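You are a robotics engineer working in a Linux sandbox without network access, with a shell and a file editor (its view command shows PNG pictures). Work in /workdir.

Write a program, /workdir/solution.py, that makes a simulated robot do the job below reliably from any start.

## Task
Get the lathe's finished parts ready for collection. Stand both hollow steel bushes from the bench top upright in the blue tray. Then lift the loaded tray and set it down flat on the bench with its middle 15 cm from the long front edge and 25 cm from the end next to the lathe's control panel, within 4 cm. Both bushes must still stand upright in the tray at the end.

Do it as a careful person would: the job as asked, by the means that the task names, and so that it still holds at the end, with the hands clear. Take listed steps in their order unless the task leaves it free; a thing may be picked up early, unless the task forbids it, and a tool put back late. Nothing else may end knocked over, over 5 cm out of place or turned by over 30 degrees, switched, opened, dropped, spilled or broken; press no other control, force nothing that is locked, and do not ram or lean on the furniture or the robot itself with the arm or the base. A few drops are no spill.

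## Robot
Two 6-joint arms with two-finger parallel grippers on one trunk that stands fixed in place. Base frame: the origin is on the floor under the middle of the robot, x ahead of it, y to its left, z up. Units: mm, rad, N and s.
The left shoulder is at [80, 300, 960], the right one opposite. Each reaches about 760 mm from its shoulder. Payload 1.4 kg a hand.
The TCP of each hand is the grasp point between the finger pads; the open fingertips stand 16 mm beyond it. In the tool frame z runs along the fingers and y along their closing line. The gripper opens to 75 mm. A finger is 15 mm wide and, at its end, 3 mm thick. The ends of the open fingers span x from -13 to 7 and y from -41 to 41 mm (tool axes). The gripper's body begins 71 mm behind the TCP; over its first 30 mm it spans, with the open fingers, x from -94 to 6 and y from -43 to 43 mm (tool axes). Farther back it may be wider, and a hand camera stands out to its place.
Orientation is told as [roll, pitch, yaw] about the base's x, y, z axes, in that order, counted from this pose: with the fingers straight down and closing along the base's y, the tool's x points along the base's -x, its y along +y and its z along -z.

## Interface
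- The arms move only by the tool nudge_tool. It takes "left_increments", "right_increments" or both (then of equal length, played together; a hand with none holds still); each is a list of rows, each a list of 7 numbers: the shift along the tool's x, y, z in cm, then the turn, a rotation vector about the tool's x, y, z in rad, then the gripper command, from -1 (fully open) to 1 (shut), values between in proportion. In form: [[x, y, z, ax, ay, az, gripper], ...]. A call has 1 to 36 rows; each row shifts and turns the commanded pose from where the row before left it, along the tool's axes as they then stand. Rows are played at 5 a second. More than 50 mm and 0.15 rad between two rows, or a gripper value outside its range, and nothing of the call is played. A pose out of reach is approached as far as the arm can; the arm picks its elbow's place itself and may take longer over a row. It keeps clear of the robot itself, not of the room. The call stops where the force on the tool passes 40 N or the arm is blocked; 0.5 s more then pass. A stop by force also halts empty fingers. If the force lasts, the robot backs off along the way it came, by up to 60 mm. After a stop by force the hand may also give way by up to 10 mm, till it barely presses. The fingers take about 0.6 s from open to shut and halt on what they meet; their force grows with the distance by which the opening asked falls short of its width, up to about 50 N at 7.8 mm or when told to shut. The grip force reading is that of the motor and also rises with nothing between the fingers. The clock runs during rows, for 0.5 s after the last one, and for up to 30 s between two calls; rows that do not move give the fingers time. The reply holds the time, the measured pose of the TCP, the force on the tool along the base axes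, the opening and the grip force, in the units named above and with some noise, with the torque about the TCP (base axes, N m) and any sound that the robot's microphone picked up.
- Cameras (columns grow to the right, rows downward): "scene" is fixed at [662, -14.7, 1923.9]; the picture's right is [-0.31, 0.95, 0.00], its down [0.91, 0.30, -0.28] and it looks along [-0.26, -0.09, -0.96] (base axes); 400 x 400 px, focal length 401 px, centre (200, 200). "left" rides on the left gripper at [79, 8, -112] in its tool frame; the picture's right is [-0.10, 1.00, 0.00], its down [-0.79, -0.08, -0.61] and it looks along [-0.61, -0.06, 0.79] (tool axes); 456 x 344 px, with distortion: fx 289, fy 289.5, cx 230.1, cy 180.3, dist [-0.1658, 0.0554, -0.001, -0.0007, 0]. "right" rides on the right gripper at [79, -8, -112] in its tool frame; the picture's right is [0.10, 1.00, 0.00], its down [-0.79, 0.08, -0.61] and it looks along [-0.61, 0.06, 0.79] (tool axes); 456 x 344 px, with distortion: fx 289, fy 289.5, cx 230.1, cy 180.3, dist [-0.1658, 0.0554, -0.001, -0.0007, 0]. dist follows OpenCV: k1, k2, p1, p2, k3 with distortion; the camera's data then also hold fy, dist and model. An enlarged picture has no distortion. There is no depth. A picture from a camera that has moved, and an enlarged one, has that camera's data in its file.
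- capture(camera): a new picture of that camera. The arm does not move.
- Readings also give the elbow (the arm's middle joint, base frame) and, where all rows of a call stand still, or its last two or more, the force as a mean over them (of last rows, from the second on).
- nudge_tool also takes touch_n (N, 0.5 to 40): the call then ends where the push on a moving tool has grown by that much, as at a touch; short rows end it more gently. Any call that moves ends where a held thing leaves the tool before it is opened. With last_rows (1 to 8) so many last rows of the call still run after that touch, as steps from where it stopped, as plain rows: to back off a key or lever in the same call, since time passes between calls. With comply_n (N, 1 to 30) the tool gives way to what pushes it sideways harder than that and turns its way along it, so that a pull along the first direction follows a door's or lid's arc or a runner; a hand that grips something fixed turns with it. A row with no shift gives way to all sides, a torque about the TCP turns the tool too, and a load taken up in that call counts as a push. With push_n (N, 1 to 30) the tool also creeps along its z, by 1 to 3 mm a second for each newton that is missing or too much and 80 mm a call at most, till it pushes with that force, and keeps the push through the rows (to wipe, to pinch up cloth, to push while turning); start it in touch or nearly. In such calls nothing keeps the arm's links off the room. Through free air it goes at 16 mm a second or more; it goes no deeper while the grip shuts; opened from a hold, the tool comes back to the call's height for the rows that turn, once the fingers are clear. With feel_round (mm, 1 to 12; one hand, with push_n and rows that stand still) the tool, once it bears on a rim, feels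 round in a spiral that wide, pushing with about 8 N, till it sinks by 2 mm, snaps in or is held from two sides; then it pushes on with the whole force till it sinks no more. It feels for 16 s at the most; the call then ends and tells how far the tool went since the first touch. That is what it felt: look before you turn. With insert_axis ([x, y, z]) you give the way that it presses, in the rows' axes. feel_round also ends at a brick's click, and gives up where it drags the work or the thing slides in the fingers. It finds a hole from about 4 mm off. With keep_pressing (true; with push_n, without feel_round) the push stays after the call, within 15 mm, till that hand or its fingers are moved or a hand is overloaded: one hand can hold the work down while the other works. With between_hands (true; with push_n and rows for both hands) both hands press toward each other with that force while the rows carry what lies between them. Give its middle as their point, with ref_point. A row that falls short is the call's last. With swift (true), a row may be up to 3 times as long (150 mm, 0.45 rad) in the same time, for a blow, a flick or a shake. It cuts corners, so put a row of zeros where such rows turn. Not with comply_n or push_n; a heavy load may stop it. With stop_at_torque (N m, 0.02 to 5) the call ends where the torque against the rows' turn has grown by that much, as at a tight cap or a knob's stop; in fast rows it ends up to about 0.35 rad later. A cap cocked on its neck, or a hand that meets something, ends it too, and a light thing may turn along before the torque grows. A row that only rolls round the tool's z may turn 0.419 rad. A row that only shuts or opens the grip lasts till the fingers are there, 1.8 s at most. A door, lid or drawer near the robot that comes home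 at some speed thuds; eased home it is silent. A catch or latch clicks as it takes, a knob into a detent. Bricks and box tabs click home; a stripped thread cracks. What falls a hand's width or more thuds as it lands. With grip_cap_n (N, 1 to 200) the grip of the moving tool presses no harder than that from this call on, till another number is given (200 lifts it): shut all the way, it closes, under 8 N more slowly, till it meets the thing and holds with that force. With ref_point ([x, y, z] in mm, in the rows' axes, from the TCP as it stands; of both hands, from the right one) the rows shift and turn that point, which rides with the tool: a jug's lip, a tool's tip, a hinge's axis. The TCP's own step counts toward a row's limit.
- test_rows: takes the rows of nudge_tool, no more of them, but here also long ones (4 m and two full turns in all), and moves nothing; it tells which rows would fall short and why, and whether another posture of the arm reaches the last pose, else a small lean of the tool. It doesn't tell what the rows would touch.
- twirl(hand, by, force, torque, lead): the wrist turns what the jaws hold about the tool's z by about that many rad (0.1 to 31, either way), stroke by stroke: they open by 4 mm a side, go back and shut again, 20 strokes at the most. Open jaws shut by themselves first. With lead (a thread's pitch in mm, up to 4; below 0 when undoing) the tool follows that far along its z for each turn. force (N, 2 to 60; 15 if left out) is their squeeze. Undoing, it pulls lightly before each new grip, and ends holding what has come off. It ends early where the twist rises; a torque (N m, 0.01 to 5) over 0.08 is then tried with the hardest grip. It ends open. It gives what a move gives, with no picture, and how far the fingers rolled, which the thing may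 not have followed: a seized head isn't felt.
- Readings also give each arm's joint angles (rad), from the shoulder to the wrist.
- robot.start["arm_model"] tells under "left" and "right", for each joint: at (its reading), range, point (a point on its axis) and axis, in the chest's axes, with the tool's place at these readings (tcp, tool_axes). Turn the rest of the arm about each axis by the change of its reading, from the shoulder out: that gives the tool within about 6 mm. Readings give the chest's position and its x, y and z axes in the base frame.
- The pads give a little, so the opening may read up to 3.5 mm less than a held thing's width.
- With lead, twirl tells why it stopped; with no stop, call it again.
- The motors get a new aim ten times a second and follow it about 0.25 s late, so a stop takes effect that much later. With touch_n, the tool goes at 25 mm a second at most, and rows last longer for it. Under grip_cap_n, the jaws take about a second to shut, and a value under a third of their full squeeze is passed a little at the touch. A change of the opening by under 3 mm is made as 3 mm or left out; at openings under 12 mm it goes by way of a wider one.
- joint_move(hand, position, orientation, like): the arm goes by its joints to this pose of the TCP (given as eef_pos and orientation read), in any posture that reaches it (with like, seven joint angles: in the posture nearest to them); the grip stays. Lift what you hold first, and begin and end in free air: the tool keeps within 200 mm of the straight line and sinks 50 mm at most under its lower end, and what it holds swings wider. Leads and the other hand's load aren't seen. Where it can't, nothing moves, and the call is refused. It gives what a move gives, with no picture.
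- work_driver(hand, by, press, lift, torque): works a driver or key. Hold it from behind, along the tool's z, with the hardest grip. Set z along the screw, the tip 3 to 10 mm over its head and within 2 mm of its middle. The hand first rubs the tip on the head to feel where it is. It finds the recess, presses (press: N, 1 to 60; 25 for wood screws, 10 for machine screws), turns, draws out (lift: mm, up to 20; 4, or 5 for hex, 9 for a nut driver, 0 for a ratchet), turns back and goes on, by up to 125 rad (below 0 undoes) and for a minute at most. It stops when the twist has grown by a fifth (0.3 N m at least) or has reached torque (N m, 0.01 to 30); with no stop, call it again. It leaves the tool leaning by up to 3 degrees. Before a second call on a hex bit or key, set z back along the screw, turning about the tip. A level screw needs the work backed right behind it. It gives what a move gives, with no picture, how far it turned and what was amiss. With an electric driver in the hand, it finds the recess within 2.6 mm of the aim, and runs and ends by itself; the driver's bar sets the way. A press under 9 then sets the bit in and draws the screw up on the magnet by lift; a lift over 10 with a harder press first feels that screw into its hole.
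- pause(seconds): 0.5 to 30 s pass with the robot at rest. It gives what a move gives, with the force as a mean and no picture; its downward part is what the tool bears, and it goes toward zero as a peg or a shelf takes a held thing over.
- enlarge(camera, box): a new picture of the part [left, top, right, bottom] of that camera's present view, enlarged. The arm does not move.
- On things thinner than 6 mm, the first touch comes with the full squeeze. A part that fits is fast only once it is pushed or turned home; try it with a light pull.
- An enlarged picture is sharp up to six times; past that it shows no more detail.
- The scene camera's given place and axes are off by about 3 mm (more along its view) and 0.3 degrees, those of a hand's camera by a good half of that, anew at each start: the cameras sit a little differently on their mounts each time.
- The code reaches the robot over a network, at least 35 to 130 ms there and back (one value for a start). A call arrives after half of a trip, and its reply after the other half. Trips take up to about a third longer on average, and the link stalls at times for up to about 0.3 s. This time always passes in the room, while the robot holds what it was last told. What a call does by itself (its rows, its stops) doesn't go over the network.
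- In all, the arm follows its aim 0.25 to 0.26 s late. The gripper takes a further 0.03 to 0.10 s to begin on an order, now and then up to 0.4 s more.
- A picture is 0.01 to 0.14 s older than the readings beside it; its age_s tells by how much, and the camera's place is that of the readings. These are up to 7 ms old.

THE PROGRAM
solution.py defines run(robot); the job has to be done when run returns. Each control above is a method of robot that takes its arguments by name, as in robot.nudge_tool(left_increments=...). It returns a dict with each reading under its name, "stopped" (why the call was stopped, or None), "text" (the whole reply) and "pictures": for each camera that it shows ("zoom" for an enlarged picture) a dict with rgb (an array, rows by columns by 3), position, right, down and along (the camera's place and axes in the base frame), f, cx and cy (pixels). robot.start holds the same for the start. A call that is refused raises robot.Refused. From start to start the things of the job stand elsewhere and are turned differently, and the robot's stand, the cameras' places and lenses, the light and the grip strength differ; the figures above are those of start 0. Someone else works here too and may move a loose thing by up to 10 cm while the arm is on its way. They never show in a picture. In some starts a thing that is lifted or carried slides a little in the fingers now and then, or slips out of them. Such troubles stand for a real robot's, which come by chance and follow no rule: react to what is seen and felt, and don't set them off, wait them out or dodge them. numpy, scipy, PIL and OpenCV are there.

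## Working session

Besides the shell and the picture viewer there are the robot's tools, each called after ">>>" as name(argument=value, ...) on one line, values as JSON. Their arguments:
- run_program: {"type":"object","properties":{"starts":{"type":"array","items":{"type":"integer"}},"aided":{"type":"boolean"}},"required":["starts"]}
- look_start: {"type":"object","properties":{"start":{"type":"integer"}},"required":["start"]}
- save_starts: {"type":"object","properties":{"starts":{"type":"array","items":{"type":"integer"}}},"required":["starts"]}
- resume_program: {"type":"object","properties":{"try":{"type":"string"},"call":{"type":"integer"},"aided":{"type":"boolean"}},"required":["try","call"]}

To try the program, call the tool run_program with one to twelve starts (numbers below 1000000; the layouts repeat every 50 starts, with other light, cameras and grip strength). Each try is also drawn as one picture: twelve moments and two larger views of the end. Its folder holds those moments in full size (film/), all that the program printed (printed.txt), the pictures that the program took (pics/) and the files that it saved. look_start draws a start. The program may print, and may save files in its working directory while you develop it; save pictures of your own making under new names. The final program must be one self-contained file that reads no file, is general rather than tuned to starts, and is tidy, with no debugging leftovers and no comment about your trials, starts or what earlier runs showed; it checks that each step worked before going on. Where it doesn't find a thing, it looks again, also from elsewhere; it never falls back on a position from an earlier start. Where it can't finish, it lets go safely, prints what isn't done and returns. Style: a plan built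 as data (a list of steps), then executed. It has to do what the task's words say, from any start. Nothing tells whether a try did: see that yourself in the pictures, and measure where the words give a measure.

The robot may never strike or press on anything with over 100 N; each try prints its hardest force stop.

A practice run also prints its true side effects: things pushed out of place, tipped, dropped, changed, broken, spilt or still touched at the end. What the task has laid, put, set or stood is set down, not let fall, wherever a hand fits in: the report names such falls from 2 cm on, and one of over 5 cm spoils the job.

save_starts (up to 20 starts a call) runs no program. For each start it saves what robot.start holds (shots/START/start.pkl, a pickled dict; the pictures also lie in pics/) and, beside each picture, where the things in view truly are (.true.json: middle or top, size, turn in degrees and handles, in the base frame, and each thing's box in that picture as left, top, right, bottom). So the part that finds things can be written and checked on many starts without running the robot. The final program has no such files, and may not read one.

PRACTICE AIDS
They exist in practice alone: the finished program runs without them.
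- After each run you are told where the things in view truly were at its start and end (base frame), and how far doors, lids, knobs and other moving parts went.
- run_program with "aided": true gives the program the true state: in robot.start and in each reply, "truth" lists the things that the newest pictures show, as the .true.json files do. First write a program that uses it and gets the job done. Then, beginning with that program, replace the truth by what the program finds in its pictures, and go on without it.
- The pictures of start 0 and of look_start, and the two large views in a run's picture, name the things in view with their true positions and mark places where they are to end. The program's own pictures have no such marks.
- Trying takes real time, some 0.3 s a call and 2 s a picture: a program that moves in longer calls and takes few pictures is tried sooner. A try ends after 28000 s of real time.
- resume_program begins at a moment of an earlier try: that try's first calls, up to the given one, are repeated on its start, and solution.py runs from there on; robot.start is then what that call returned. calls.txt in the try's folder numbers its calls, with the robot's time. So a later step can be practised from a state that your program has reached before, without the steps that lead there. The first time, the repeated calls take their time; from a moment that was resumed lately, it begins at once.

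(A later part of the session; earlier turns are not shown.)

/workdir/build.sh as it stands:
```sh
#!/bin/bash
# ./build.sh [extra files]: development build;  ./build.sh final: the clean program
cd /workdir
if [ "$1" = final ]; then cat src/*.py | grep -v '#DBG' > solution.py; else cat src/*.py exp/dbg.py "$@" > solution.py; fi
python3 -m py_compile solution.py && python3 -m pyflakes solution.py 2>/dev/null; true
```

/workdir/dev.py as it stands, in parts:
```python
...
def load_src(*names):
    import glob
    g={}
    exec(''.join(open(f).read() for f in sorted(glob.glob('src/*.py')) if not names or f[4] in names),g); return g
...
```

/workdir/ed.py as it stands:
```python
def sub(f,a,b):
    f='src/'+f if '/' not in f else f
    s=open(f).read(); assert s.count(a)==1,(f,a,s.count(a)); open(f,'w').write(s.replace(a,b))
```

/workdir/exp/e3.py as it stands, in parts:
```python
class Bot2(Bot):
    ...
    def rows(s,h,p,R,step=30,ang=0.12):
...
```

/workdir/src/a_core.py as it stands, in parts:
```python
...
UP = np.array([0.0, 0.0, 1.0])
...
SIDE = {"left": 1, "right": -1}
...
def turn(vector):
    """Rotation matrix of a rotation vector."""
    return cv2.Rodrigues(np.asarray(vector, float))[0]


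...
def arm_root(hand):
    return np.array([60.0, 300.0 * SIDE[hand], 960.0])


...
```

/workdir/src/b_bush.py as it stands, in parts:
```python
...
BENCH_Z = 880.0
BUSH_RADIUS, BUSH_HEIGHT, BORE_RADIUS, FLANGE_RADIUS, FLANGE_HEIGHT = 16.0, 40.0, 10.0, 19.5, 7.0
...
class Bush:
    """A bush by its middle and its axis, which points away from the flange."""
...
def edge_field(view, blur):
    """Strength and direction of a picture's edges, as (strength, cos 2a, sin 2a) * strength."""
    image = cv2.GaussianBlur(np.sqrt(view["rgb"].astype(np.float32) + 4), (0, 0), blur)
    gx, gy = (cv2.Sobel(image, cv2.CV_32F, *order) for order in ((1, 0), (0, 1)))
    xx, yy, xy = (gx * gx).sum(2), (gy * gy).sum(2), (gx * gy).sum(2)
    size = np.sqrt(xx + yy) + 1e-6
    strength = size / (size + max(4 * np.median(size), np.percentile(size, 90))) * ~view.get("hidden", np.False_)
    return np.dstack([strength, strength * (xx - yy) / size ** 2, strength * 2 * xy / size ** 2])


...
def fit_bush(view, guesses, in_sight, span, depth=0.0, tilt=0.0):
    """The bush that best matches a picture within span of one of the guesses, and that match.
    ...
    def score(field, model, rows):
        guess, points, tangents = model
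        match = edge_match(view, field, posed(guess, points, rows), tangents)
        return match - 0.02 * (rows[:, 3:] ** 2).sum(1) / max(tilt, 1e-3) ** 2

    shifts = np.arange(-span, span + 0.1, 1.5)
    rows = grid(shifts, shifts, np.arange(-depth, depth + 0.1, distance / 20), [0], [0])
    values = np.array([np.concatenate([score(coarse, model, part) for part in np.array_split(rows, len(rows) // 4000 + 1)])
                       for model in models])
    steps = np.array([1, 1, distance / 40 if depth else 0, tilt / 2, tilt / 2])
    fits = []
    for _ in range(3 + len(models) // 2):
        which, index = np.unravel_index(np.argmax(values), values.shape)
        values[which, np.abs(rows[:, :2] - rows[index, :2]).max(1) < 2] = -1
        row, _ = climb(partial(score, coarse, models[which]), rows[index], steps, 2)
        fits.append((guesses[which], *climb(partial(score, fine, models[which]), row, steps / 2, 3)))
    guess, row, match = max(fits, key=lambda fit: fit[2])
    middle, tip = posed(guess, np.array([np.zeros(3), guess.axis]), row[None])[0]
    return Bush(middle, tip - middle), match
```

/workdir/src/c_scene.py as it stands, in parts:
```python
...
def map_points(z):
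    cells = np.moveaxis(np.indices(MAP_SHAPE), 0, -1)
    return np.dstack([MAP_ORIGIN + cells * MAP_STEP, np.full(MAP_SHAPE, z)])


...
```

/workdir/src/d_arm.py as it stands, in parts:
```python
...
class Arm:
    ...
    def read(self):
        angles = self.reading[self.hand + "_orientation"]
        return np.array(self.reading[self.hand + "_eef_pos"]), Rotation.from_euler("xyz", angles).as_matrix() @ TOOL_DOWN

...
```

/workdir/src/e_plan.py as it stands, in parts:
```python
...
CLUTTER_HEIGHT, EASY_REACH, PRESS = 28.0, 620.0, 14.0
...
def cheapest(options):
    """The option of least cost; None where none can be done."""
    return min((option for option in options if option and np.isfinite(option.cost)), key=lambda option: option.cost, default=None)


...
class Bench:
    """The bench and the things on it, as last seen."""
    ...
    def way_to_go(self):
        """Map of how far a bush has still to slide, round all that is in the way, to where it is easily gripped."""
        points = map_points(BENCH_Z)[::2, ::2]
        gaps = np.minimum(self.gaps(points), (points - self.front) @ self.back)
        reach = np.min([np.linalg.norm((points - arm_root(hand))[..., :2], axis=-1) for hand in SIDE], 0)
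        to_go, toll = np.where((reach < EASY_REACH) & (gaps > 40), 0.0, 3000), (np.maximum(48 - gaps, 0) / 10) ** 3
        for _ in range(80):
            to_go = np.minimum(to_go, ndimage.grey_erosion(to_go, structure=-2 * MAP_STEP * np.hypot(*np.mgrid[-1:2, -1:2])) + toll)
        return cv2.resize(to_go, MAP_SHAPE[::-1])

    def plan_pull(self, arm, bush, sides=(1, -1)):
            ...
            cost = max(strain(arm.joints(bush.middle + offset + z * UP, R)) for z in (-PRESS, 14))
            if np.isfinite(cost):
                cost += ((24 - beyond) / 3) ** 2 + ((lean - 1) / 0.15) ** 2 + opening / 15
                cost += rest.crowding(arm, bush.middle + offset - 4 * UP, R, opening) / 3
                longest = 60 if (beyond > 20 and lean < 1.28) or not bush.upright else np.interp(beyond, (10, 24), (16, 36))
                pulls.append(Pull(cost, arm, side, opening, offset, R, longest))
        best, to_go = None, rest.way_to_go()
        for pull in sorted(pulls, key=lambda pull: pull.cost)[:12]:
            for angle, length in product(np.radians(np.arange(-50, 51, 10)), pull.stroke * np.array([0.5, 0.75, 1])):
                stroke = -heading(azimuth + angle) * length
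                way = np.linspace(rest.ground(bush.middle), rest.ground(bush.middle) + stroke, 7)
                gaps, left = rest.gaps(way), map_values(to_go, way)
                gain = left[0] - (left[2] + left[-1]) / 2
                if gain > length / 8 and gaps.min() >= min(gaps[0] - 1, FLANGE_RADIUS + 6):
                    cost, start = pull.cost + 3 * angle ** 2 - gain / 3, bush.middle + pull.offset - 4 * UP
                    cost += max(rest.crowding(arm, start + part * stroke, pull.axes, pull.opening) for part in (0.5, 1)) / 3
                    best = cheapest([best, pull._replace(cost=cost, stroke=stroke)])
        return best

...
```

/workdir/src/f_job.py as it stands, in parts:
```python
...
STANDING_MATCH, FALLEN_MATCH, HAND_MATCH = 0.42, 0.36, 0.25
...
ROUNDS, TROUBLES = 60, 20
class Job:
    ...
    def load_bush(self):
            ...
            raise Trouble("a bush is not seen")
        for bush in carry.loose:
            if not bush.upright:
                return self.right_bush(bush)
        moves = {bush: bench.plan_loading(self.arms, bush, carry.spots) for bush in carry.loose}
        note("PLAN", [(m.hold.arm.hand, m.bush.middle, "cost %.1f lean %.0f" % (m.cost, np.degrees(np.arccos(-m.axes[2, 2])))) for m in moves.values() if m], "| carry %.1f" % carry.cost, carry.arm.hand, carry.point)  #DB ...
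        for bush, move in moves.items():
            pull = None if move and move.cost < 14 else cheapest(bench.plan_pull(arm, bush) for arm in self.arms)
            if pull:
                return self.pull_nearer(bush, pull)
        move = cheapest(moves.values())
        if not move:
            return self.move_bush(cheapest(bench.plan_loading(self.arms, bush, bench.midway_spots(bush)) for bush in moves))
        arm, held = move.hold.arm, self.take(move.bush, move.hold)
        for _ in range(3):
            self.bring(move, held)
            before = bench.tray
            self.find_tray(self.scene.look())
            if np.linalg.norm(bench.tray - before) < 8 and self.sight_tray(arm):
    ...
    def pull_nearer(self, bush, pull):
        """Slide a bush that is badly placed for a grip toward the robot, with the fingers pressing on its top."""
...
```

```bash
cd /workdir && cat > /tmp/e4.py <<'EOF'
from ed import sub
f='src/e_plan.py'
sub(f,'''        """Map of how far a bush has still to slide, round all that is in the way, to where it is easily gripped."""
        points = map_points(BENCH_Z)[::2, ::2]
        gaps = np.minimum(self.gaps(points), (points - self.front) @ self.back)
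        reach = np.min([np.linalg.norm((points - arm_root(hand))[..., :2], axis=-1) for hand in SIDE], 0)
        to_go, toll = np.where((reach < EASY_REACH) & (gaps > 40), 0.0, 3000), (np.maximum(48 - gaps, 0) / 10) ** 3
''','''        """Map of how far a bush has still to slide, round all that is in the way, to where it is well gripped."""
        points = map_points(BENCH_Z)[::2, ::2]
        gaps = np.minimum(self.gaps(points), (points - self.front) @ self.back + 10)
        reach = np.min([np.linalg.norm((points - arm_root(hand))[..., :2], axis=-1) for hand in SIDE], 0)
        to_go, toll = 2.5 * np.maximum(reach - EASY_REACH, 0) + 4 * np.maximum(50 - gaps, 0), (np.maximum(52 - gaps, 0) / 10) ** 3
''')
sub(f,'np.radians(np.arange(-50, 51, 10)), pull.stroke','np.radians(np.arange(-75, 76, 12.5)), pull.stroke')
sub(f,'gaps.min() >= min(gaps[0] - 1, FLANGE_RADIUS + 6)','gaps.min() >= min(gaps[0] - 1, 2 * FLANGE_RADIUS)')
EOF
PYTHONPATH=. python3 /tmp/e4.py; time timeout 570 python3 t22.py 135
```

```text
n 135 >30 1 >60 0 dead 0 pulls 266
32 41 c-3 n4 r615 g99; 89 39 c38 n2 r647 g35; 
real	5m13.495s
user	9m58.859s
sys	0m2.147s
```

```bash
cd /workdir && cat > t23.py <<'EOF'
# first sightings from the saved hand views: logged fit against the present one
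import os; os.environ['OMP_NUM_THREADS']=os.environ['OPENBLAS_NUM_THREADS']='1'
from dev import *
import glob,re,sys,multiprocessing as mp
cv2.setNumThreads(1)
G=load_src(); G['note']=lambda *a:None; globals().update(G); np.set_printoptions(precision=0,suppress=True,linewidth=150)
def vec(s): return np.array([float(a) for a in s.split()])
cases=[]
for d in sorted(glob.glob('runs/03[1-3]_*')+glob.glob('runs/04[17]_*')+glob.glob('runs/048_start539')):
    L=open(d+'/out.txt').read().split('\n'); bs=[]; lying=False
    for i,l in enumerate(L):
        m=re.match(r'  tray \[(.*?)\] (\S+) match',l)
        if m: tray=vec(m[1]),float(m[2]); 
        if m and L[i+1].startswith(('  bush','  lying')): bs=[]; lying=False
        m=re.match(r'  bush \[(.*?)\] (\S+)',l)
        if m and float(m[2])>0.42: bs.append(vec(m[1]))
        if l.startswith('  lying'): lying=True
        m=re.match(r'  sight bush \[(.*?)\] \[.*?\] (\S+)',l)
        if m and L[i-2].startswith('  sweep') and not lying and bs:
            nxt=[x for x in L[i+1:i+14] if x.startswith(('  sight bush','TROUBLE'))]
            cases.append((d,int(L[i-1].split()[1]),tray,list(bs),vec(m[1]),float(m[2]),L[i+1].startswith('TROUBLE'),any(x.startswith('TROUBLE') for x in nxt[:3])))
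def f(c):
    d,n,tray,bs,off,match,rej,later=c
    hand,pose,v,T,w=pickle.load(open(d+'/view%02d.pkl'%n,'rb'))
    g=Bush(min(bs,key=lambda p:np.linalg.norm(p-pose[0]-70*pose[1][:,2])))
    b=Bench(); b.tray=tray[0]; b.tray_axes=turn(UP*np.radians(tray[1]))
    span=34 if abs(pose[1][2,1])>0.5 else 30
    s,m=fit_bush(v,[g],b.in_sight,span,span,0.08)
    return s.middle-g.middle,m,span
if __name__=='__main__':
    with mp.Pool(2) as P: R=P.map(f,cases)
    good=[r[1] for c,r in zip(cases,R) if not c[7]]; old=[c[5] for c in cases if not c[7]]
    print(len(cases),'good',len(good),'match pct old',np.percentile(old,[0,2,10,50])*100,'new',np.percentile(good,[0,2,10,50])*100)
    for c,r in zip(cases,R):
        if c[7] or np.linalg.norm(c[4]-r[0])>8: print(c[0][5:],c[1],'REJ' if c[6] else 'later' if c[7] else 'ok',c[4],c[5],'->',r[0],'%.2f'%r[1],'ACC' if r[1]>HAND_MATCH and np.linalg.norm(r[0])<1.2*r[2]+2 else '')
EOF
time python3 t23.py
```

```text
269 good 244 match pct old [27. 34. 40. 51.] new [27. 34. 41. 51.]
031_start402 1 REJ [-19.  30. -12.] 0.19 -> [-16.  31. -14.] 0.19 
031_start410 1 later [ 4. -7. -9.] 0.53 -> [ 4. -7. -9.] 0.53 ACC
032_start429 1 later [-26.   8.  -6.] 0.48 -> [-26.   8.  -6.] 0.48 ACC
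033_start436 1 later [-0. 14. 11.] 0.51 -> [-0. 14. 11.] 0.51 ACC
033_start439 28 REJ [38. -5.  4.] 0.37 -> [46. -6.  2.] 0.37 
033_start439 45 REJ [10. -3. 10.] 0.27 -> [-1. -3. 14.] 0.27 ACC
033_start439 46 REJ [-2. -3. 14.] 0.29 -> [-2. -3. 14.] 0.29 ACC
033_start439 47 REJ [ 9. -3. 11.] 0.28 -> [12. -3.  9.] 0.29 ACC
033_start439 48 REJ [11. -3. 10.] 0.28 -> [13. -4.  9.] 0.28 ACC
033_start439 49 REJ [-2. -2. 14.] 0.28 -> [-1. -2. 14.] 0.28 ACC
033_start440 3 later [ 8. -3. 15.] 0.42 -> [ 8. -3. 15.] 0.42 ACC
033_start444 1 later [-6. -1. -3.] 0.58 -> [-6. -1. -3.] 0.58 ACC
033_start445 5 later [ 5. -3.  2.] 0.66 -> [ 5. -3.  2.] 0.66 ACC
041_start420 1 later [-20.  38.  -0.] 0.31 -> [-26.  45.   9.] 0.42 
041_start423 7 later [5. 4. 2.] 0.63 -> [6. 4. 1.] 0.63 ACC
041_start436 1 REJ [23. -8. 31.] 0.35 -> [23. -8. 31.] 0.34 
041_start448 1 later [  5.   1. -14.] 0.49 -> [  5.   1. -14.] 0.49 ACC
041_start449 7 later [  1. -12.   9.] 0.51 -> [  1. -12.   9.] 0.51 ACC
047_start413 33 later [ 28. -20.   2.] 0.36 -> [ 28. -20.   2.] 0.36 ACC
047_start413 35 REJ [-23. -24.  27.] 0.29 -> [-32.  -5.  29.] 0.29 
047_start430 3 REJ [-14. -31.  21.] 0.17 -> [-14. -30.  21.] 0.17 
047_start436 9 later [-3.  5.  3.] 0.59 -> [-2.  5.  2.] 0.59 ACC
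048_start539 37 REJ [ 4. 21. 29.] 0.21 -> [ 4. 21. 29.] 0.22 
048_start539 38 REJ [-16.  22.  32.] 0.21 -> [-16.  22.  32.] 0.21 
048_start539 42 later [ 6. -2.  7.] 0.29 -> [-4.  1. 10.] 0.34 ACC
real	0m52.184s
user	1m31.827s
sys	0m9.474s
```

```bash
cd /workdir && cp src/b_bush.py /tmp/b_bush.bak && cat > /tmp/e5.py <<'EOF'
from ed import sub
f='src/b_bush.py'
sub(f,'''    strength = size / (size + max(4 * np.median(size), np.percentile(size, 90))) * ~view.get("hidden", np.False_)
''','''    usual = max(4 * np.median(size), np.percentile(size, 90))
    if "hidden" in view:
        usual = np.maximum(3 * np.median(size), 2 * cv2.blur(size, (int(view["f"] / 5),) * 2))
    strength = size / (size + usual) * ~view.get("hidden", np.False_)
''')
sub(f,'''        return match - 0.02 * (rows[:, 3:] ** 2).sum(1) / max(tilt, 1e-3) ** 2
''','''        return match - 0.02 * ((rows / [max(span, 20), max(span, 20), max(span, 20), tilt + 1e-9, tilt + 1e-9]) ** 2).sum(1)
''')
EOF
PYTHONPATH=. python3 /tmp/e5.py; time python3 t23.py
```

```text
269 good 244 match pct old [27. 34. 40. 51.] new [24. 29. 37. 46.]
031_start402 1 REJ [-19.  30. -12.] 0.19 -> [-16.  31. -14.] 0.15 
031_start410 1 later [ 4. -7. -9.] 0.53 -> [ 4. -7. -9.] 0.51 ACC
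032_start429 1 later [-26.   8.  -6.] 0.48 -> [-28.  12.  -3.] 0.40 ACC
033_start436 1 later [-0. 14. 11.] 0.51 -> [-0. 14. 11.] 0.46 ACC
033_start439 28 REJ [38. -5.  4.] 0.37 -> [38. -5.  4.] 0.29 
033_start439 45 REJ [10. -3. 10.] 0.27 -> [-1. -3. 14.] 0.30 ACC
033_start439 46 REJ [-2. -3. 14.] 0.29 -> [-2. -3. 14.] 0.31 ACC
033_start439 47 REJ [ 9. -3. 11.] 0.28 -> [ 8. -3. 11.] 0.26 ACC
033_start439 48 REJ [11. -3. 10.] 0.28 -> [13. -4. 10.] 0.29 ACC
033_start439 49 REJ [-2. -2. 14.] 0.28 -> [-2. -2. 14.] 0.32 ACC
033_start440 3 later [ 8. -3. 15.] 0.42 -> [ 8. -3. 15.] 0.40 ACC
033_start444 1 later [-6. -1. -3.] 0.58 -> [-6. -1. -3.] 0.51 ACC
033_start445 5 later [ 5. -3.  2.] 0.66 -> [ 3. -2.  3.] 0.57 ACC
041_start420 1 later [-20.  38.  -0.] 0.31 -> [-26.  45.   9.] 0.36 
041_start423 7 later [5. 4. 2.] 0.63 -> [5. 4. 2.] 0.54 ACC
041_start436 1 REJ [23. -8. 31.] 0.35 -> [20. -4.  4.] 0.16 
041_start443 1 ok [ 12.  -7. -17.] 0.42 -> [  6.  -1. -15.] 0.34 ACC
041_start443 10 ok [ 10.  -7. -16.] 0.48 -> [  5.  -1. -13.] 0.40 ACC
041_start443 31 ok [  5.  -1. -14.] 0.51 -> [-2.  4. -7.] 0.37 ACC
041_start448 1 later [  5.   1. -14.] 0.49 -> [-5.  1. -7.] 0.51 ACC
041_start449 7 later [  1. -12.   9.] 0.51 -> [  1. -12.   9.] 0.45 ACC
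047_start413 33 later [ 28. -20.   2.] 0.36 -> [ 12. -10.   6.] 0.33 ACC
047_start413 35 REJ [-23. -24.  27.] 0.29 -> [ 1. -1. 10.] 0.32 ACC
047_start430 3 REJ [-14. -31.  21.] 0.17 -> [-14. -30.  21.] 0.12 
047_start436 9 later [-3.  5.  3.] 0.59 -> [-3.  5.  3.] 0.50 ACC
048_start539 37 REJ [ 4. 21. 29.] 0.21 -> [19. -2.  1.] 0.32 ACC
048_start539 38 REJ [-16.  22.  32.] 0.21 -> [18. -2.  2.] 0.31 ACC
048_start539 42 later [ 6. -2.  7.] 0.29 -> [-4.  1. 10.] 0.37 ACC
real	0m52.665s
user	1m32.958s
sys	0m9.096s
```

```bash
cd /workdir && cat > /tmp/e6.py <<'EOF'
from ed import sub
f='src/b_bush.py'
sub(f,'''        return match - 0.02 * ((rows / [max(span, 20), max(span, 20), max(span, 20), tilt + 1e-9, tilt + 1e-9]) ** 2).sum(1)
''','''        return match - 0.02 * ((rows / [25, 25, np.inf, tilt + 1e-9, tilt + 1e-9]) ** 2).sum(1)
''')
EOF
PYTHONPATH=. python3 /tmp/e6.py; python3 t23.py | grep -vE 'start(410|429|440|444|445|423|449)|033_start436'; cp src/b_bush.py /tmp/b_local.py; sed -i 's/    if "hidden" in view:/    if False:/' src/b_bush.py;  python3 t23.py | grep -vE 'start(410|429|440|444|445|423|449)|033_start436'
```

```text
269 good 244 match pct old [27. 34. 40. 51.] new [23. 29. 37. 46.]
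031_start402 1 REJ [-19.  30. -12.] 0.19 -> [-29.  19.  -1.] 0.13 
033_start439 28 REJ [38. -5.  4.] 0.37 -> [38. -5.  4.] 0.31 
033_start439 45 REJ [10. -3. 10.] 0.27 -> [-1. -3. 14.] 0.30 ACC
033_start439 46 REJ [-2. -3. 14.] 0.29 -> [-2. -3. 14.] 0.31 ACC
033_start439 47 REJ [ 9. -3. 11.] 0.28 -> [-4. -2. 14.] 0.26 ACC
033_start439 48 REJ [11. -3. 10.] 0.28 -> [13. -4. 10.] 0.29 ACC
033_start439 49 REJ [-2. -2. 14.] 0.28 -> [-2. -2. 14.] 0.32 ACC
041_start420 1 later [-20.  38.  -0.] 0.31 -> [-28.  48.  11.] 0.40 
041_start436 1 REJ [23. -8. 31.] 0.35 -> [29. -3. -1.] 0.16 
041_start443 1 ok [ 12.  -7. -17.] 0.42 -> [  6.  -1. -15.] 0.34 ACC
041_start443 31 ok [  5.  -1. -14.] 0.51 -> [-2.  4. -7.] 0.37 ACC
041_start448 1 later [  5.   1. -14.] 0.49 -> [  4.   1. -13.] 0.40 ACC
047_start413 33 later [ 28. -20.   2.] 0.36 -> [ 12. -10.   6.] 0.33 ACC
047_start413 35 REJ [-23. -24.  27.] 0.29 -> [ 1. -1. 10.] 0.32 ACC
047_start430 3 REJ [-14. -31.  21.] 0.17 -> [-14. -30.  21.] 0.13 
047_start436 9 later [-3.  5.  3.] 0.59 -> [-3.  5.  3.] 0.50 ACC
048_start539 37 REJ [ 4. 21. 29.] 0.21 -> [19. -2.  1.] 0.32 ACC
048_start539 38 REJ [-16.  22.  32.] 0.21 -> [18. -2.  2.] 0.31 ACC
048_start539 42 later [ 6. -2.  7.] 0.29 -> [-4.  1. 10.] 0.37 ACC
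269 good 244 match pct old [27. 34. 40. 51.] new [26. 34. 40. 51.]
031_start402 1 REJ [-19.  30. -12.] 0.19 -> [-19.  30. -11.] 0.14 
033_start439 28 REJ [38. -5.  4.] 0.37 -> [46. -6.  2.] 0.35 
033_start439 45 REJ [10. -3. 10.] 0.27 -> [-1. -3. 14.] 0.27 ACC
033_start439 46 REJ [-2. -3. 14.] 0.29 -> [-2. -3. 14.] 0.28 ACC
033_start439 47 REJ [ 9. -3. 11.] 0.28 -> [12. -3.  9.] 0.28 ACC
033_start439 48 REJ [11. -3. 10.] 0.28 -> [11. -3. 10.] 0.27 ACC
033_start439 49 REJ [-2. -2. 14.] 0.28 -> [-2. -2. 14.] 0.27 ACC
041_start420 1 later [-20.  38.  -0.] 0.31 -> [-26.  45.   9.] 0.40 
041_start436 1 REJ [23. -8. 31.] 0.35 -> [23. -8. 31.] 0.30 
041_start448 1 later [  5.   1. -14.] 0.49 -> [  5.   1. -14.] 0.49 ACC
047_start413 33 later [ 28. -20.   2.] 0.36 -> [ 12. -10.   6.] 0.35 ACC
047_start413 35 REJ [-23. -24.  27.] 0.29 -> [ 1. -1. 10.] 0.31 ACC
047_start430 3 REJ [-14. -31.  21.] 0.17 -> [-14. -30.  21.] 0.15 
047_start436 9 later [-3.  5.  3.] 0.59 -> [-2.  5.  2.] 0.59 ACC
048_start539 37 REJ [ 4. 21. 29.] 0.21 -> [-27.  12.  35.] 0.21 
048_start539 38 REJ [-16.  22.  32.] 0.21 -> [-29.  18.  34.] 0.18 
048_start539 42 later [ 6. -2.  7.] 0.29 -> [-4.  1. 10.] 0.33 ACC
```

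```bash
cd /workdir && cp /tmp/b_bush.bak src/b_bush.py && cat > /tmp/e7.py <<'EOF'
from ed import sub
f='src/b_bush.py'
sub(f,'''        return match - 0.02 * (rows[:, 3:] ** 2).sum(1) / max(tilt, 1e-3) ** 2
''','''        return match - 0.02 * ((rows / [25, 25, np.inf, tilt + 1e-9, tilt + 1e-9]) ** 2).sum(1)
''')
sub(f,'''    for _ in range(3 + len(models) // 2):
        which, index = np.unravel_index(np.argmax(values), values.shape)
        values[which, np.abs(rows[:, :2] - rows[index, :2]).max(1) < 2] = -1
''','''    for count in range(8 + len(models) // 2):
        which, index = np.unravel_index(np.argmax(values), values.shape)
        values[which, np.abs(rows[:, :2] - rows[index, :2]).max(1) < (2 if count < 2 else span / 4)] = -1
''')
EOF
PYTHONPATH=. python3 /tmp/e7.py; time python3 t23.py | grep -vE 'start(410|429|440|444|445|423|449)|033_start436'
```

```text
269 good 244 match pct old [27. 34. 40. 51.] new [26. 34. 40. 51.]
031_start402 1 REJ [-19.  30. -12.] 0.19 -> [-19.  30. -11.] 0.14 
033_start439 28 REJ [38. -5.  4.] 0.37 -> [46. -6.  2.] 0.35 
033_start439 45 REJ [10. -3. 10.] 0.27 -> [-1. -3. 14.] 0.27 ACC
033_start439 46 REJ [-2. -3. 14.] 0.29 -> [-2. -3. 14.] 0.28 ACC
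033_start439 47 REJ [ 9. -3. 11.] 0.28 -> [12. -3.  9.] 0.28 ACC
033_start439 48 REJ [11. -3. 10.] 0.28 -> [11. -3. 10.] 0.27 ACC
033_start439 49 REJ [-2. -2. 14.] 0.28 -> [-2. -2. 14.] 0.27 ACC
041_start420 1 later [-20.  38.  -0.] 0.31 -> [-26.  45.   9.] 0.40 
041_start436 1 REJ [23. -8. 31.] 0.35 -> [23. -8. 31.] 0.30 
041_start448 1 later [  5.   1. -14.] 0.49 -> [  5.   1. -14.] 0.49 ACC
047_start413 33 later [ 28. -20.   2.] 0.36 -> [ 12. -10.   6.] 0.35 ACC
047_start413 35 REJ [-23. -24.  27.] 0.29 -> [ 1. -1. 10.] 0.31 ACC
047_start430 3 REJ [-14. -31.  21.] 0.17 -> [-14. -30.  21.] 0.15 
047_start436 9 later [-3.  5.  3.] 0.59 -> [-2.  5.  2.] 0.59 ACC
048_start539 37 REJ [ 4. 21. 29.] 0.21 -> [19. -2.  1.] 0.29 ACC
048_start539 38 REJ [-16.  22.  32.] 0.21 -> [-20.  -0.  38.] 0.30 
048_start539 42 later [ 6. -2.  7.] 0.29 -> [-4.  1. 10.] 0.33 ACC
real	1m17.258s
user	2m21.528s
sys	0m9.179s
```

```bash
cd /workdir && cat > /tmp/e8.py <<'EOF'
from ed import sub
f='src/b_bush.py'
sub(f,'''    for count in range(8 + len(models) // 2):
        which, index = np.unravel_index(np.argmax(values), values.shape)
        values[which, np.abs(rows[:, :2] - rows[index, :2]).max(1) < (2 if count < 2 else span / 4)] = -1
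''','''    for _ in range(3 + len(models) // 2):
        which, index = np.unravel_index(np.argmax(values), values.shape)
        values[which, np.abs(rows[:, :2] - rows[index, :2]).max(1) < 2] = -1
''')
f='src/f_job.py'
sub(f,'''            if pull:
                return self.pull_nearer(bush, pull)
        move = cheapest(moves.values())''','''            if pull and (len(bench.failed) < TROUBLES / 2 or not any(moves.values())):
                return self.pull_nearer(bush, pull)
        move = cheapest(moves.values())''')
EOF
PYTHONPATH=. python3 /tmp/e8.py && ./build.sh; cat tab.py | head -30
```

```text
import json,pickle,numpy as np,sys
from PIL import Image
for s in range(50):
    try: t=json.load(open(f'shots/{s}/pics/000_scene.true.json'))['things']
    except: continue
    st=pickle.load(open(f'shots/{s}/start.pkl','rb'))
    o=[]
    for a in t:
        n=a['name']
        if 'button' in n: continue
        if n=='finished parts tray' and 'top' in a: continue
        c=a.get('centre',a.get('top'))
        o.append(f"{n[:8]}:{c[0]:.0f},{c[1]:.0f},{c[2]:.0f}/{a.get('yaw',999):.0f}"+(f" {a['size']}" if ('bush' in n or 'tray' in n or 'bench' in n) and s<50 and a['size'] not in ([39,39,40],[250,170,28],[1580,680]) else '')+(f" tilt{a['tilt']}" if a.get('tilt') else ''))
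    print(s,' '.join(sorted(o)),'| L',st['left_eef_pos'],'R',st['right_eef_pos'],'cam',st['pictures']['scene']['position'])
```

>>> run_program(starts=[589,639,689,739,513,563,541,508,593,526,523,532])

```text
start 589: the program ran to its end; ended at 419 s after 300 calls; force stops 0; side effects: none; picture: runs/049_start589/film.png
truly, at the start (base frame, mm): turned bush middle [834.0, -219.0, 900.0], turned 57.0 degrees; finished parts tray top [614.0, -107.0, 882.0], turned -45.0 degrees; coolant-wet bush middle [701.0, 225.0, 900.0], turned 40.0 degrees; finished parts tray middle [614.0, -107.0, 894.0], turned -45.0 degrees; inspection bench top [1025.0, -120.0, 880.0], turned -45.0 degrees
truly, at the end (base frame, mm): turned bush middle [553.0, 87.0, 904.0], turned 105.0 degrees; finished parts tray top [476.0, 115.0, 882.0], turned 6.0 degrees; coolant-wet bush middle [422.0, 75.0, 904.0], turned 40.0 degrees; finished parts tray middle [476.0, 115.0, 894.0], turned 6.0 degrees; inspection bench top [1025.0, -120.0, 880.0], turned -45.0 degrees
truly, parts that move: comparator plunger slides from 0 (shut) to 7 (open) mm: -0 at the start, -0 to -0 on the way, -0 at the end; parts scale tare button slides from 0 (shut) to 2 (open) mm: -0 at the start, -0 to -0 on the way, -0 at the end; calliper sliding jaw slides from 0 (shut) to 150 (open) mm: -0 at the start, -0 to -0 on the way, -0 at the end
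Trouble: the bush is no longer where it was
Done.

start 639: the program ran to its end; ended at 540 s after 374 calls; force stops 0; side effects: none; picture: runs/049_start639/film.png
truly, at the start (base frame, mm): turned bush middle [834.0, -219.0, 900.0], turned 57.0 degrees; finished parts tray top [614.0, -107.0, 882.0], turned -45.0 degrees; coolant-wet bush middle [701.0, 225.0, 900.0], turned 40.0 degrees; finished parts tray middle [614.0, -107.0, 894.0], turned -45.0 degrees; inspection bench top [1025.0, -120.0, 880.0], turned -45.0 degrees
truly, at the end (base frame, mm): turned bush middle [561.0, 89.0, 904.0], turned 120.0 degrees; finished parts tray top [488.0, 119.0, 882.0], turned 9.0 degrees; coolant-wet bush middle [435.0, 75.0, 904.0], turned 51.0 degrees; finished parts tray middle [488.0, 119.0, 894.0], turned 9.0 degrees; inspection bench top [1025.0, -120.0, 880.0], turned -45.0 degrees
truly, parts that move: parts scale tare button slides from 0 (shut) to 2 (open) mm: -0 at the start, -0 to -0 on the way, -0 at the end; comparator plunger slides from 0 (shut) to 7 (open) mm: -0 at the start, -0 to -0 on the way, -0 at the end
Trouble: the bush is no longer where it was
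Trouble: a pose is out of reach
Trouble: a pose is out of reach
Trouble: a pose is out of reach
Trouble: a pose is out of reach
Trouble: a pose is out of reach
Trouble: the bush is no longer where it was
Trouble: stopped in row 3 (right hand): the held thing left the tool; the commanded pose is now the measured one
Done.

start 689: the program ran to its end; ended at 393 s after 276 calls; force stops 0; side effects: none; picture: runs/049_start689/film.png
truly, at the start (base frame, mm): turned bush middle [834.0, -219.0, 900.0], turned 57.0 degrees; finished parts tray top [614.0, -107.0, 882.0], turned -45.0 degrees; coolant-wet bush middle [701.0, 225.0, 900.0], turned 40.0 degrees; finished parts tray middle [614.0, -107.0, 894.0], turned -45.0 degrees; inspection bench top [1025.0, -120.0, 880.0], turned -45.0 degrees
truly, at the end (base frame, mm): turned bush middle [414.0, 172.0, 904.0], turned 115.0 degrees; finished parts tray top [474.0, 129.0, 882.0], turned -5.0 degrees; coolant-wet bush middle [415.0, 98.0, 904.0], turned 28.0 degrees; finished parts tray middle [474.0, 129.0, 894.0], turned -5.0 degrees; inspection bench top [1025.0, -120.0, 880.0], turned -45.0 degrees
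truly, parts that move: comparator plunger slides from 0 (shut) to 7 (open) mm: -0 at the start, -0 to -0 on the way, -0 at the end; parts scale tare button slides from 0 (shut) to 2 (open) mm: -0 at the start, -0 to -0 on the way, -0 at the end; calliper sliding jaw slides from 0 (shut) to 150 (open) mm: -0 at the start, -0 to -0 on the way, -0 at the end
Trouble: the bush is no longer where it was
Trouble: the bush is no longer where it was
Trouble: the bush is no longer where it was
Done.

start 739: the program ran to its end; ended at 451 s after 325 calls; force stops 0; side effects: none; picture: runs/049_start739/film.png
truly, at the start (base frame, mm): turned bush middle [834.0, -219.0, 900.0], turned 57.0 degrees; finished parts tray top [614.0, -107.0, 882.0], turned -45.0 degrees; coolant-wet bush middle [701.0, 225.0, 900.0], turned 40.0 degrees; finished parts tray middle [614.0, -107.0, 894.0], turned -45.0 degrees; inspection bench top [1025.0, -120.0, 880.0], turned -45.0 degrees
truly, at the end (base frame, mm): turned bush middle [545.0, 78.0, 904.0], turned 100.0 degrees; finished parts tray top [476.0, 119.0, 882.0], turned -5.0 degrees; coolant-wet bush middle [410.0, 91.0, 904.0], turned 31.0 degrees; finished parts tray middle [476.0, 119.0, 894.0], turned -5.0 degrees; inspection bench top [1025.0, -120.0, 880.0], turned -45.0 degrees
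truly, parts that move: comparator plunger slides from 0 (shut) to 7 (open) mm: -0 at the start, -0 to -0 on the way, -0 at the end; parts scale tare button slides from 0 (shut) to 2 (open) mm: -0 at the start, -0 to -0 on the way, -0 at the end; calliper sliding jaw slides from 0 (shut) to 150 (open) mm: -0 at the start, -0 to -0 on the way, -0 at the end
Trouble: the bush is no longer where it was
Trouble: the bush is no longer where it was
Trouble: the bush is no longer where it was
Trouble: the bush is no longer where it was
Trouble: a pose is out of reach
Trouble: the bush is no longer where it was
Done.

start 513: the program ran to its end; ended at 803 s after 633 calls; force stops 0; side effects: none; picture: runs/049_start513/film.png
truly, at the start (base frame, mm): turned bush middle [558.0, -323.0, 900.0], turned 87.0 degrees; finished parts tray top [588.0, -109.0, 882.0], turned -99.0 degrees; coolant-wet bush middle [751.0, -11.0, 900.0], turned 102.0 degrees; finished parts tray middle [588.0, -109.0, 894.0], turned -99.0 degrees; inspection bench top [740.0, -410.0, 880.0], turned -90.0 degrees
truly, at the end (base frame, mm): turned bush middle [521.0, 216.0, 904.0], turned 89.0 degrees; finished parts tray top [533.0, 143.0, 882.0], turned -101.0 degrees; coolant-wet bush middle [486.0, 84.0, 904.0], turned 61.0 degrees; finished parts tray middle [533.0, 143.0, 894.0], turned -101.0 degrees; inspection bench top [740.0, -410.0, 880.0], turned -90.0 degrees
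truly, parts that move: comparator plunger slides from 0 (shut) to 7 (open) mm: -0 at the start, -0 to -0 on the way, -0 at the end; parts scale tare button slides from 0 (shut) to 2 (open) mm: -0 at the start, -0 to -0 on the way, -0 at the end
Trouble: the bush is no longer where it was
Trouble: stopped in row 1 (right hand): the held thing left the tool; the commanded pose is now the measured one
Trouble: stopped in row 4 (right hand): the held thing left the tool; the commanded pose is now the measured one
Trouble: stopped in row 3 (right hand): the held thing left the tool; the commanded pose is now the measured one
Done.

start 563: the program ran to its end; ended at 557 s after 399 calls; force stops 0; side effects: none; picture: runs/049_start563/film.png
truly, at the start (base frame, mm): turned bush middle [558.0, -323.0, 900.0], turned 87.0 degrees; finished parts tray top [588.0, -109.0, 882.0], turned -99.0 degrees; coolant-wet bush middle [751.0, -11.0, 900.0], turned 102.0 degrees; finished parts tray middle [588.0, -109.0, 894.0], turned -99.0 degrees; inspection bench top [740.0, -410.0, 880.0], turned -90.0 degrees
truly, at the end (base frame, mm): turned bush middle [490.0, 214.0, 904.0], turned 101.0 degrees; finished parts tray top [527.0, 148.0, 882.0], turned -89.0 degrees; coolant-wet bush middle [492.0, 80.0, 904.0], turned 16.0 degrees; finished parts tray middle [527.0, 148.0, 894.0], turned -89.0 degrees; inspection bench top [740.0, -410.0, 880.0], turned -90.0 degrees
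truly, parts that move: calliper sliding jaw slides from 0 (shut) to 150 (open) mm: -0 at the start, -0 to -0 on the way, -0 at the end; comparator plunger slides from 0 (shut) to 7 (open) mm: -0 at the start, -0 to -0 on the way, -0 at the end; parts scale tare button slides from 0 (shut) to 2 (open) mm: -0 at the start, -0 to -0 on the way, -0 at the end
Trouble: stopped in row 3 (left hand): the held thing left the tool; the commanded pose is now the measured one
Trouble: a pose was out of reach
Done.

start 541: the program ran to its end; ended at 217 s after 163 calls; force stops 0; side effects: none; picture: runs/049_start541/film.png
truly, at the start (base frame, mm): turned bush middle [435.0, -349.0, 900.0], turned -17.0 degrees; finished parts tray top [465.0, -174.0, 882.0], turned -85.0 degrees; coolant-wet bush middle [745.0, 42.0, 900.0], turned -77.0 degrees; finished parts tray middle [465.0, -174.0, 894.0], turned -85.0 degrees; inspection bench top [690.0, -460.0, 880.0], turned -90.0 degrees; batch card middle [650.0, -720.0, 881.0], turned -86.0 degrees; parts scale middle [730.0, -540.0, 889.0], turned -90.0 degrees
truly, at the end (base frame, mm): turned bush middle [459.0, 26.0, 904.0], turned 40.0 degrees; finished parts tray top [484.0, 97.0, 882.0], turned -90.0 degrees; coolant-wet bush middle [455.0, 168.0, 904.0], turned -86.0 degrees; finished parts tray middle [484.0, 97.0, 894.0], turned -90.0 degrees; inspection bench top [690.0, -460.0, 880.0], turned -90.0 degrees
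truly, parts that move: comparator plunger slides from 0 (shut) to 7 (open) mm: -0 at the start, -0 to -0 on the way, -0 at the end; parts scale tare button slides from 0 (shut) to 2 (open) mm: -0 at the start, -0 to -0 on the way, -0 at the end; calliper sliding jaw slides from 0 (shut) to 150 (open) mm: -0 at the start, -0 to -0 on the way, -0 at the end
Trouble: the bush is no longer where it was
Done.

start 508: the program ran to its end; ended at 357 s after 255 calls; force stops 0; side effects: none; picture: runs/049_start508/film.png
truly, at the start (base frame, mm): turned bush middle [646.0, -167.0, 900.0], turned -21.0 degrees; finished parts tray top [554.0, 49.0, 882.0], turned -160.0 degrees; coolant-wet bush middle [823.0, 207.0, 900.0], turned -38.0 degrees; finished parts tray middle [554.0, 49.0, 894.0], turned -160.0 degrees; inspection bench top [740.0, -210.0, 880.0], turned -90.0 degrees; parts scale tare button middle [694.0, -345.0, 899.0], slid to -0.0 (shut 0.0, open 2.0)
truly, at the end (base frame, mm): turned bush middle [465.0, 368.0, 904.0], turned 27.0 degrees; finished parts tray top [535.0, 336.0, 882.0], turned -178.0 degrees; coolant-wet bush middle [614.0, 369.0, 904.0], turned -145.0 degrees; finished parts tray middle [535.0, 336.0, 894.0], turned -178.0 degrees; inspection bench top [740.0, -210.0, 880.0], turned -90.0 degrees
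truly, parts that move: parts scale tare button slides from 0 (shut) to 2 (open) mm: -0 at the start, -0 to -0 on the way, -0 at the end; comparator plunger slides from 0 (shut) to 7 (open) mm: -0 at the start, -0 to -0 on the way, -0 at the end; calliper sliding jaw slides from 0 (shut) to 150 (open) mm: -0 at the start, -0 to -0 on the way, -0 at the end
Trouble: the fingers do not hold the bush, or not that alone
Done.

start 593: the program ran to its end; ended at 426 s after 287 calls; force stops 0; side effects: none; picture: runs/049_start593/film.png
truly, at the start (base frame, mm): turned bush middle [558.0, -225.0, 900.0], turned 107.0 degrees; finished parts tray top [584.0, -10.0, 882.0], turned -90.0 degrees; coolant-wet bush middle [824.0, 163.0, 900.0], turned -162.0 degrees; finished parts tray middle [584.0, -10.0, 894.0], turned -90.0 degrees; inspection bench top [840.0, -310.0, 880.0], turned -90.0 degrees; hex key set middle [754.0, -160.0, 894.0], turned -75.0 degrees
truly, at the end (base frame, mm): turned bush middle [663.0, 307.0, 904.0], turned 121.0 degrees; finished parts tray top [626.0, 249.0, 882.0], turned -91.0 degrees; coolant-wet bush middle [598.0, 309.0, 904.0], turned -144.0 degrees; finished parts tray middle [626.0, 249.0, 894.0], turned -91.0 degrees; inspection bench top [840.0, -310.0, 880.0], turned -90.0 degrees
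truly, parts that move: comparator plunger slides from 0 (shut) to 7 (open) mm: -0 at the start, -0 to -0 on the way, -0 at the end
Trouble: stopped in row 1 (right hand): the held thing left the tool; the commanded pose is now the measured one
Done.

start 526: the program ran to its end; ended at 383 s after 264 calls; force stops 0; side effects: none; picture: runs/049_start526/film.png
truly, at the start (base frame, mm): turned bush middle [595.0, -297.0, 900.0], turned 5.0 degrees; finished parts tray top [490.0, -7.0, 882.0], turned -90.0 degrees; coolant-wet bush middle [768.0, 126.0, 900.0], turned -122.0 degrees; finished parts tray middle [490.0, -7.0, 894.0], turned -90.0 degrees; inspection bench top [690.0, -360.0, 880.0], turned -90.0 degrees; hex key set middle [660.0, -157.0, 894.0], turned -75.0 degrees; parts scale tare button middle [644.0, -495.0, 899.0], slid to -0.0 (shut 0.0, open 2.0); parts scale middle [730.0, -440.0, 889.0], turned -90.0 degrees; marker pen middle [660.0, -27.0, 889.0], turned -20.0 degrees
truly, at the end (base frame, mm): turned bush middle [452.0, 126.0, 904.0], turned -4.0 degrees; finished parts tray top [480.0, 194.0, 882.0], turned -89.0 degrees; coolant-wet bush middle [455.0, 262.0, 904.0], turned -108.0 degrees; finished parts tray middle [480.0, 194.0, 894.0], turned -89.0 degrees; inspection bench top [690.0, -360.0, 880.0], turned -90.0 degrees; steel blank middle [432.0, -880.0, 914.0], turned -90.0 degrees
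truly, parts that move: parts scale tare button slides from 0 (shut) to 2 (open) mm: -0 at the start, -0 to -0 on the way, -0 at the end; comparator plunger slides from 0 (shut) to 7 (open) mm: -0 at the start, -0 to -0 on the way, -0 at the end; calliper sliding jaw slides from 0 (shut) to 150 (open) mm: -0 at the start, -0 to -0 on the way, -0 at the end
Trouble: the tray is no longer where it was
Trouble: stopped in row 2 (left hand): the held thing left the tool; the commanded pose is now the measured one
Trouble: the tray is no longer where it was
Trouble: the tray is no longer where it was
Trouble: the tray is no longer where it was
Done.

start 523: the program ran to its end; ended at 220 s after 184 calls; force stops 0; side effects: none; picture: runs/049_start523/film.png
truly, at the start (base frame, mm): turned bush middle [535.0, -259.0, 900.0], turned -155.0 degrees; finished parts tray top [514.0, 46.0, 882.0], turned 18.0 degrees; coolant-wet bush middle [780.0, 154.0, 900.0], turned 51.0 degrees; finished parts tray middle [514.0, 46.0, 894.0], turned 18.0 degrees; inspection bench top [690.0, -260.0, 880.0], turned -90.0 degrees; parts scale tare button middle [644.0, -395.0, 899.0], slid to -0.0 (shut 0.0, open 2.0); batch card middle [650.0, -520.0, 881.0], turned -86.0 degrees; parts scale middle [730.0, -340.0, 889.0], turned -90.0 degrees
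truly, at the end (base frame, mm): turned bush middle [402.0, 329.0, 904.0], turned -96.0 degrees; finished parts tray top [476.0, 298.0, 882.0], turned 4.0 degrees; coolant-wet bush middle [547.0, 335.0, 904.0], turned -16.0 degrees; finished parts tray middle [476.0, 298.0, 894.0], turned 4.0 degrees; inspection bench top [690.0, -260.0, 880.0], turned -90.0 degrees; steel blank middle [432.0, -860.0, 914.0], turned -90.0 degrees; blank tray middle [470.0, -860.0, 894.0], turned -90.0 degrees
truly, parts that move: parts scale tare button slides from 0 (shut) to 2 (open) mm: -0 at the start, -0 to -0 on the way, -0 at the end; comparator plunger slides from 0 (shut) to 7 (open) mm: -0 at the start, -0 to -0 on the way, -0 at the end; calliper sliding jaw slides from 0 (shut) to 150 (open) mm: -0 at the start, -0 to -0 on the way, -0 at the end
Trouble: the bush is no longer where it was
Trouble: a pose was out of reach
Done.

start 532: the program ran to its end; ended at 343 s after 248 calls; force stops 0; side effects: none; picture: runs/049_start532/film.png
truly, at the start (base frame, mm): turned bush middle [476.0, -254.0, 900.0], turned -32.0 degrees; finished parts tray top [501.0, 28.0, 882.0], turned -103.0 degrees; coolant-wet bush middle [782.0, 182.0, 900.0], turned 64.0 degrees; finished parts tray middle [501.0, 28.0, 894.0], turned -103.0 degrees; inspection bench top [740.0, -310.0, 880.0], turned -90.0 degrees; hex key set middle [710.0, -128.0, 894.0], turned -75.0 degrees
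truly, at the end (base frame, mm): turned bush middle [508.0, 168.0, 904.0], turned -42.0 degrees; finished parts tray top [530.0, 241.0, 882.0], turned -81.0 degrees; coolant-wet bush middle [486.0, 302.0, 904.0], turned 81.0 degrees; finished parts tray middle [530.0, 241.0, 894.0], turned -81.0 degrees; inspection bench top [740.0, -310.0, 880.0], turned -90.0 degrees
truly, parts that move: comparator plunger slides from 0 (shut) to 7 (open) mm: -0 at the start, -0 to -0 on the way, -0 at the end; calliper sliding jaw slides from 0 (shut) to 150 (open) mm: -0 at the start, -0 to -0 on the way, -0 at the end
Trouble: stopped in row 4 (left hand): the held thing left the tool; the commanded pose is now the measured one
Trouble: stopped in row 5 (left hand): the held thing left the tool; the commanded pose is now the measured one
Done.
```

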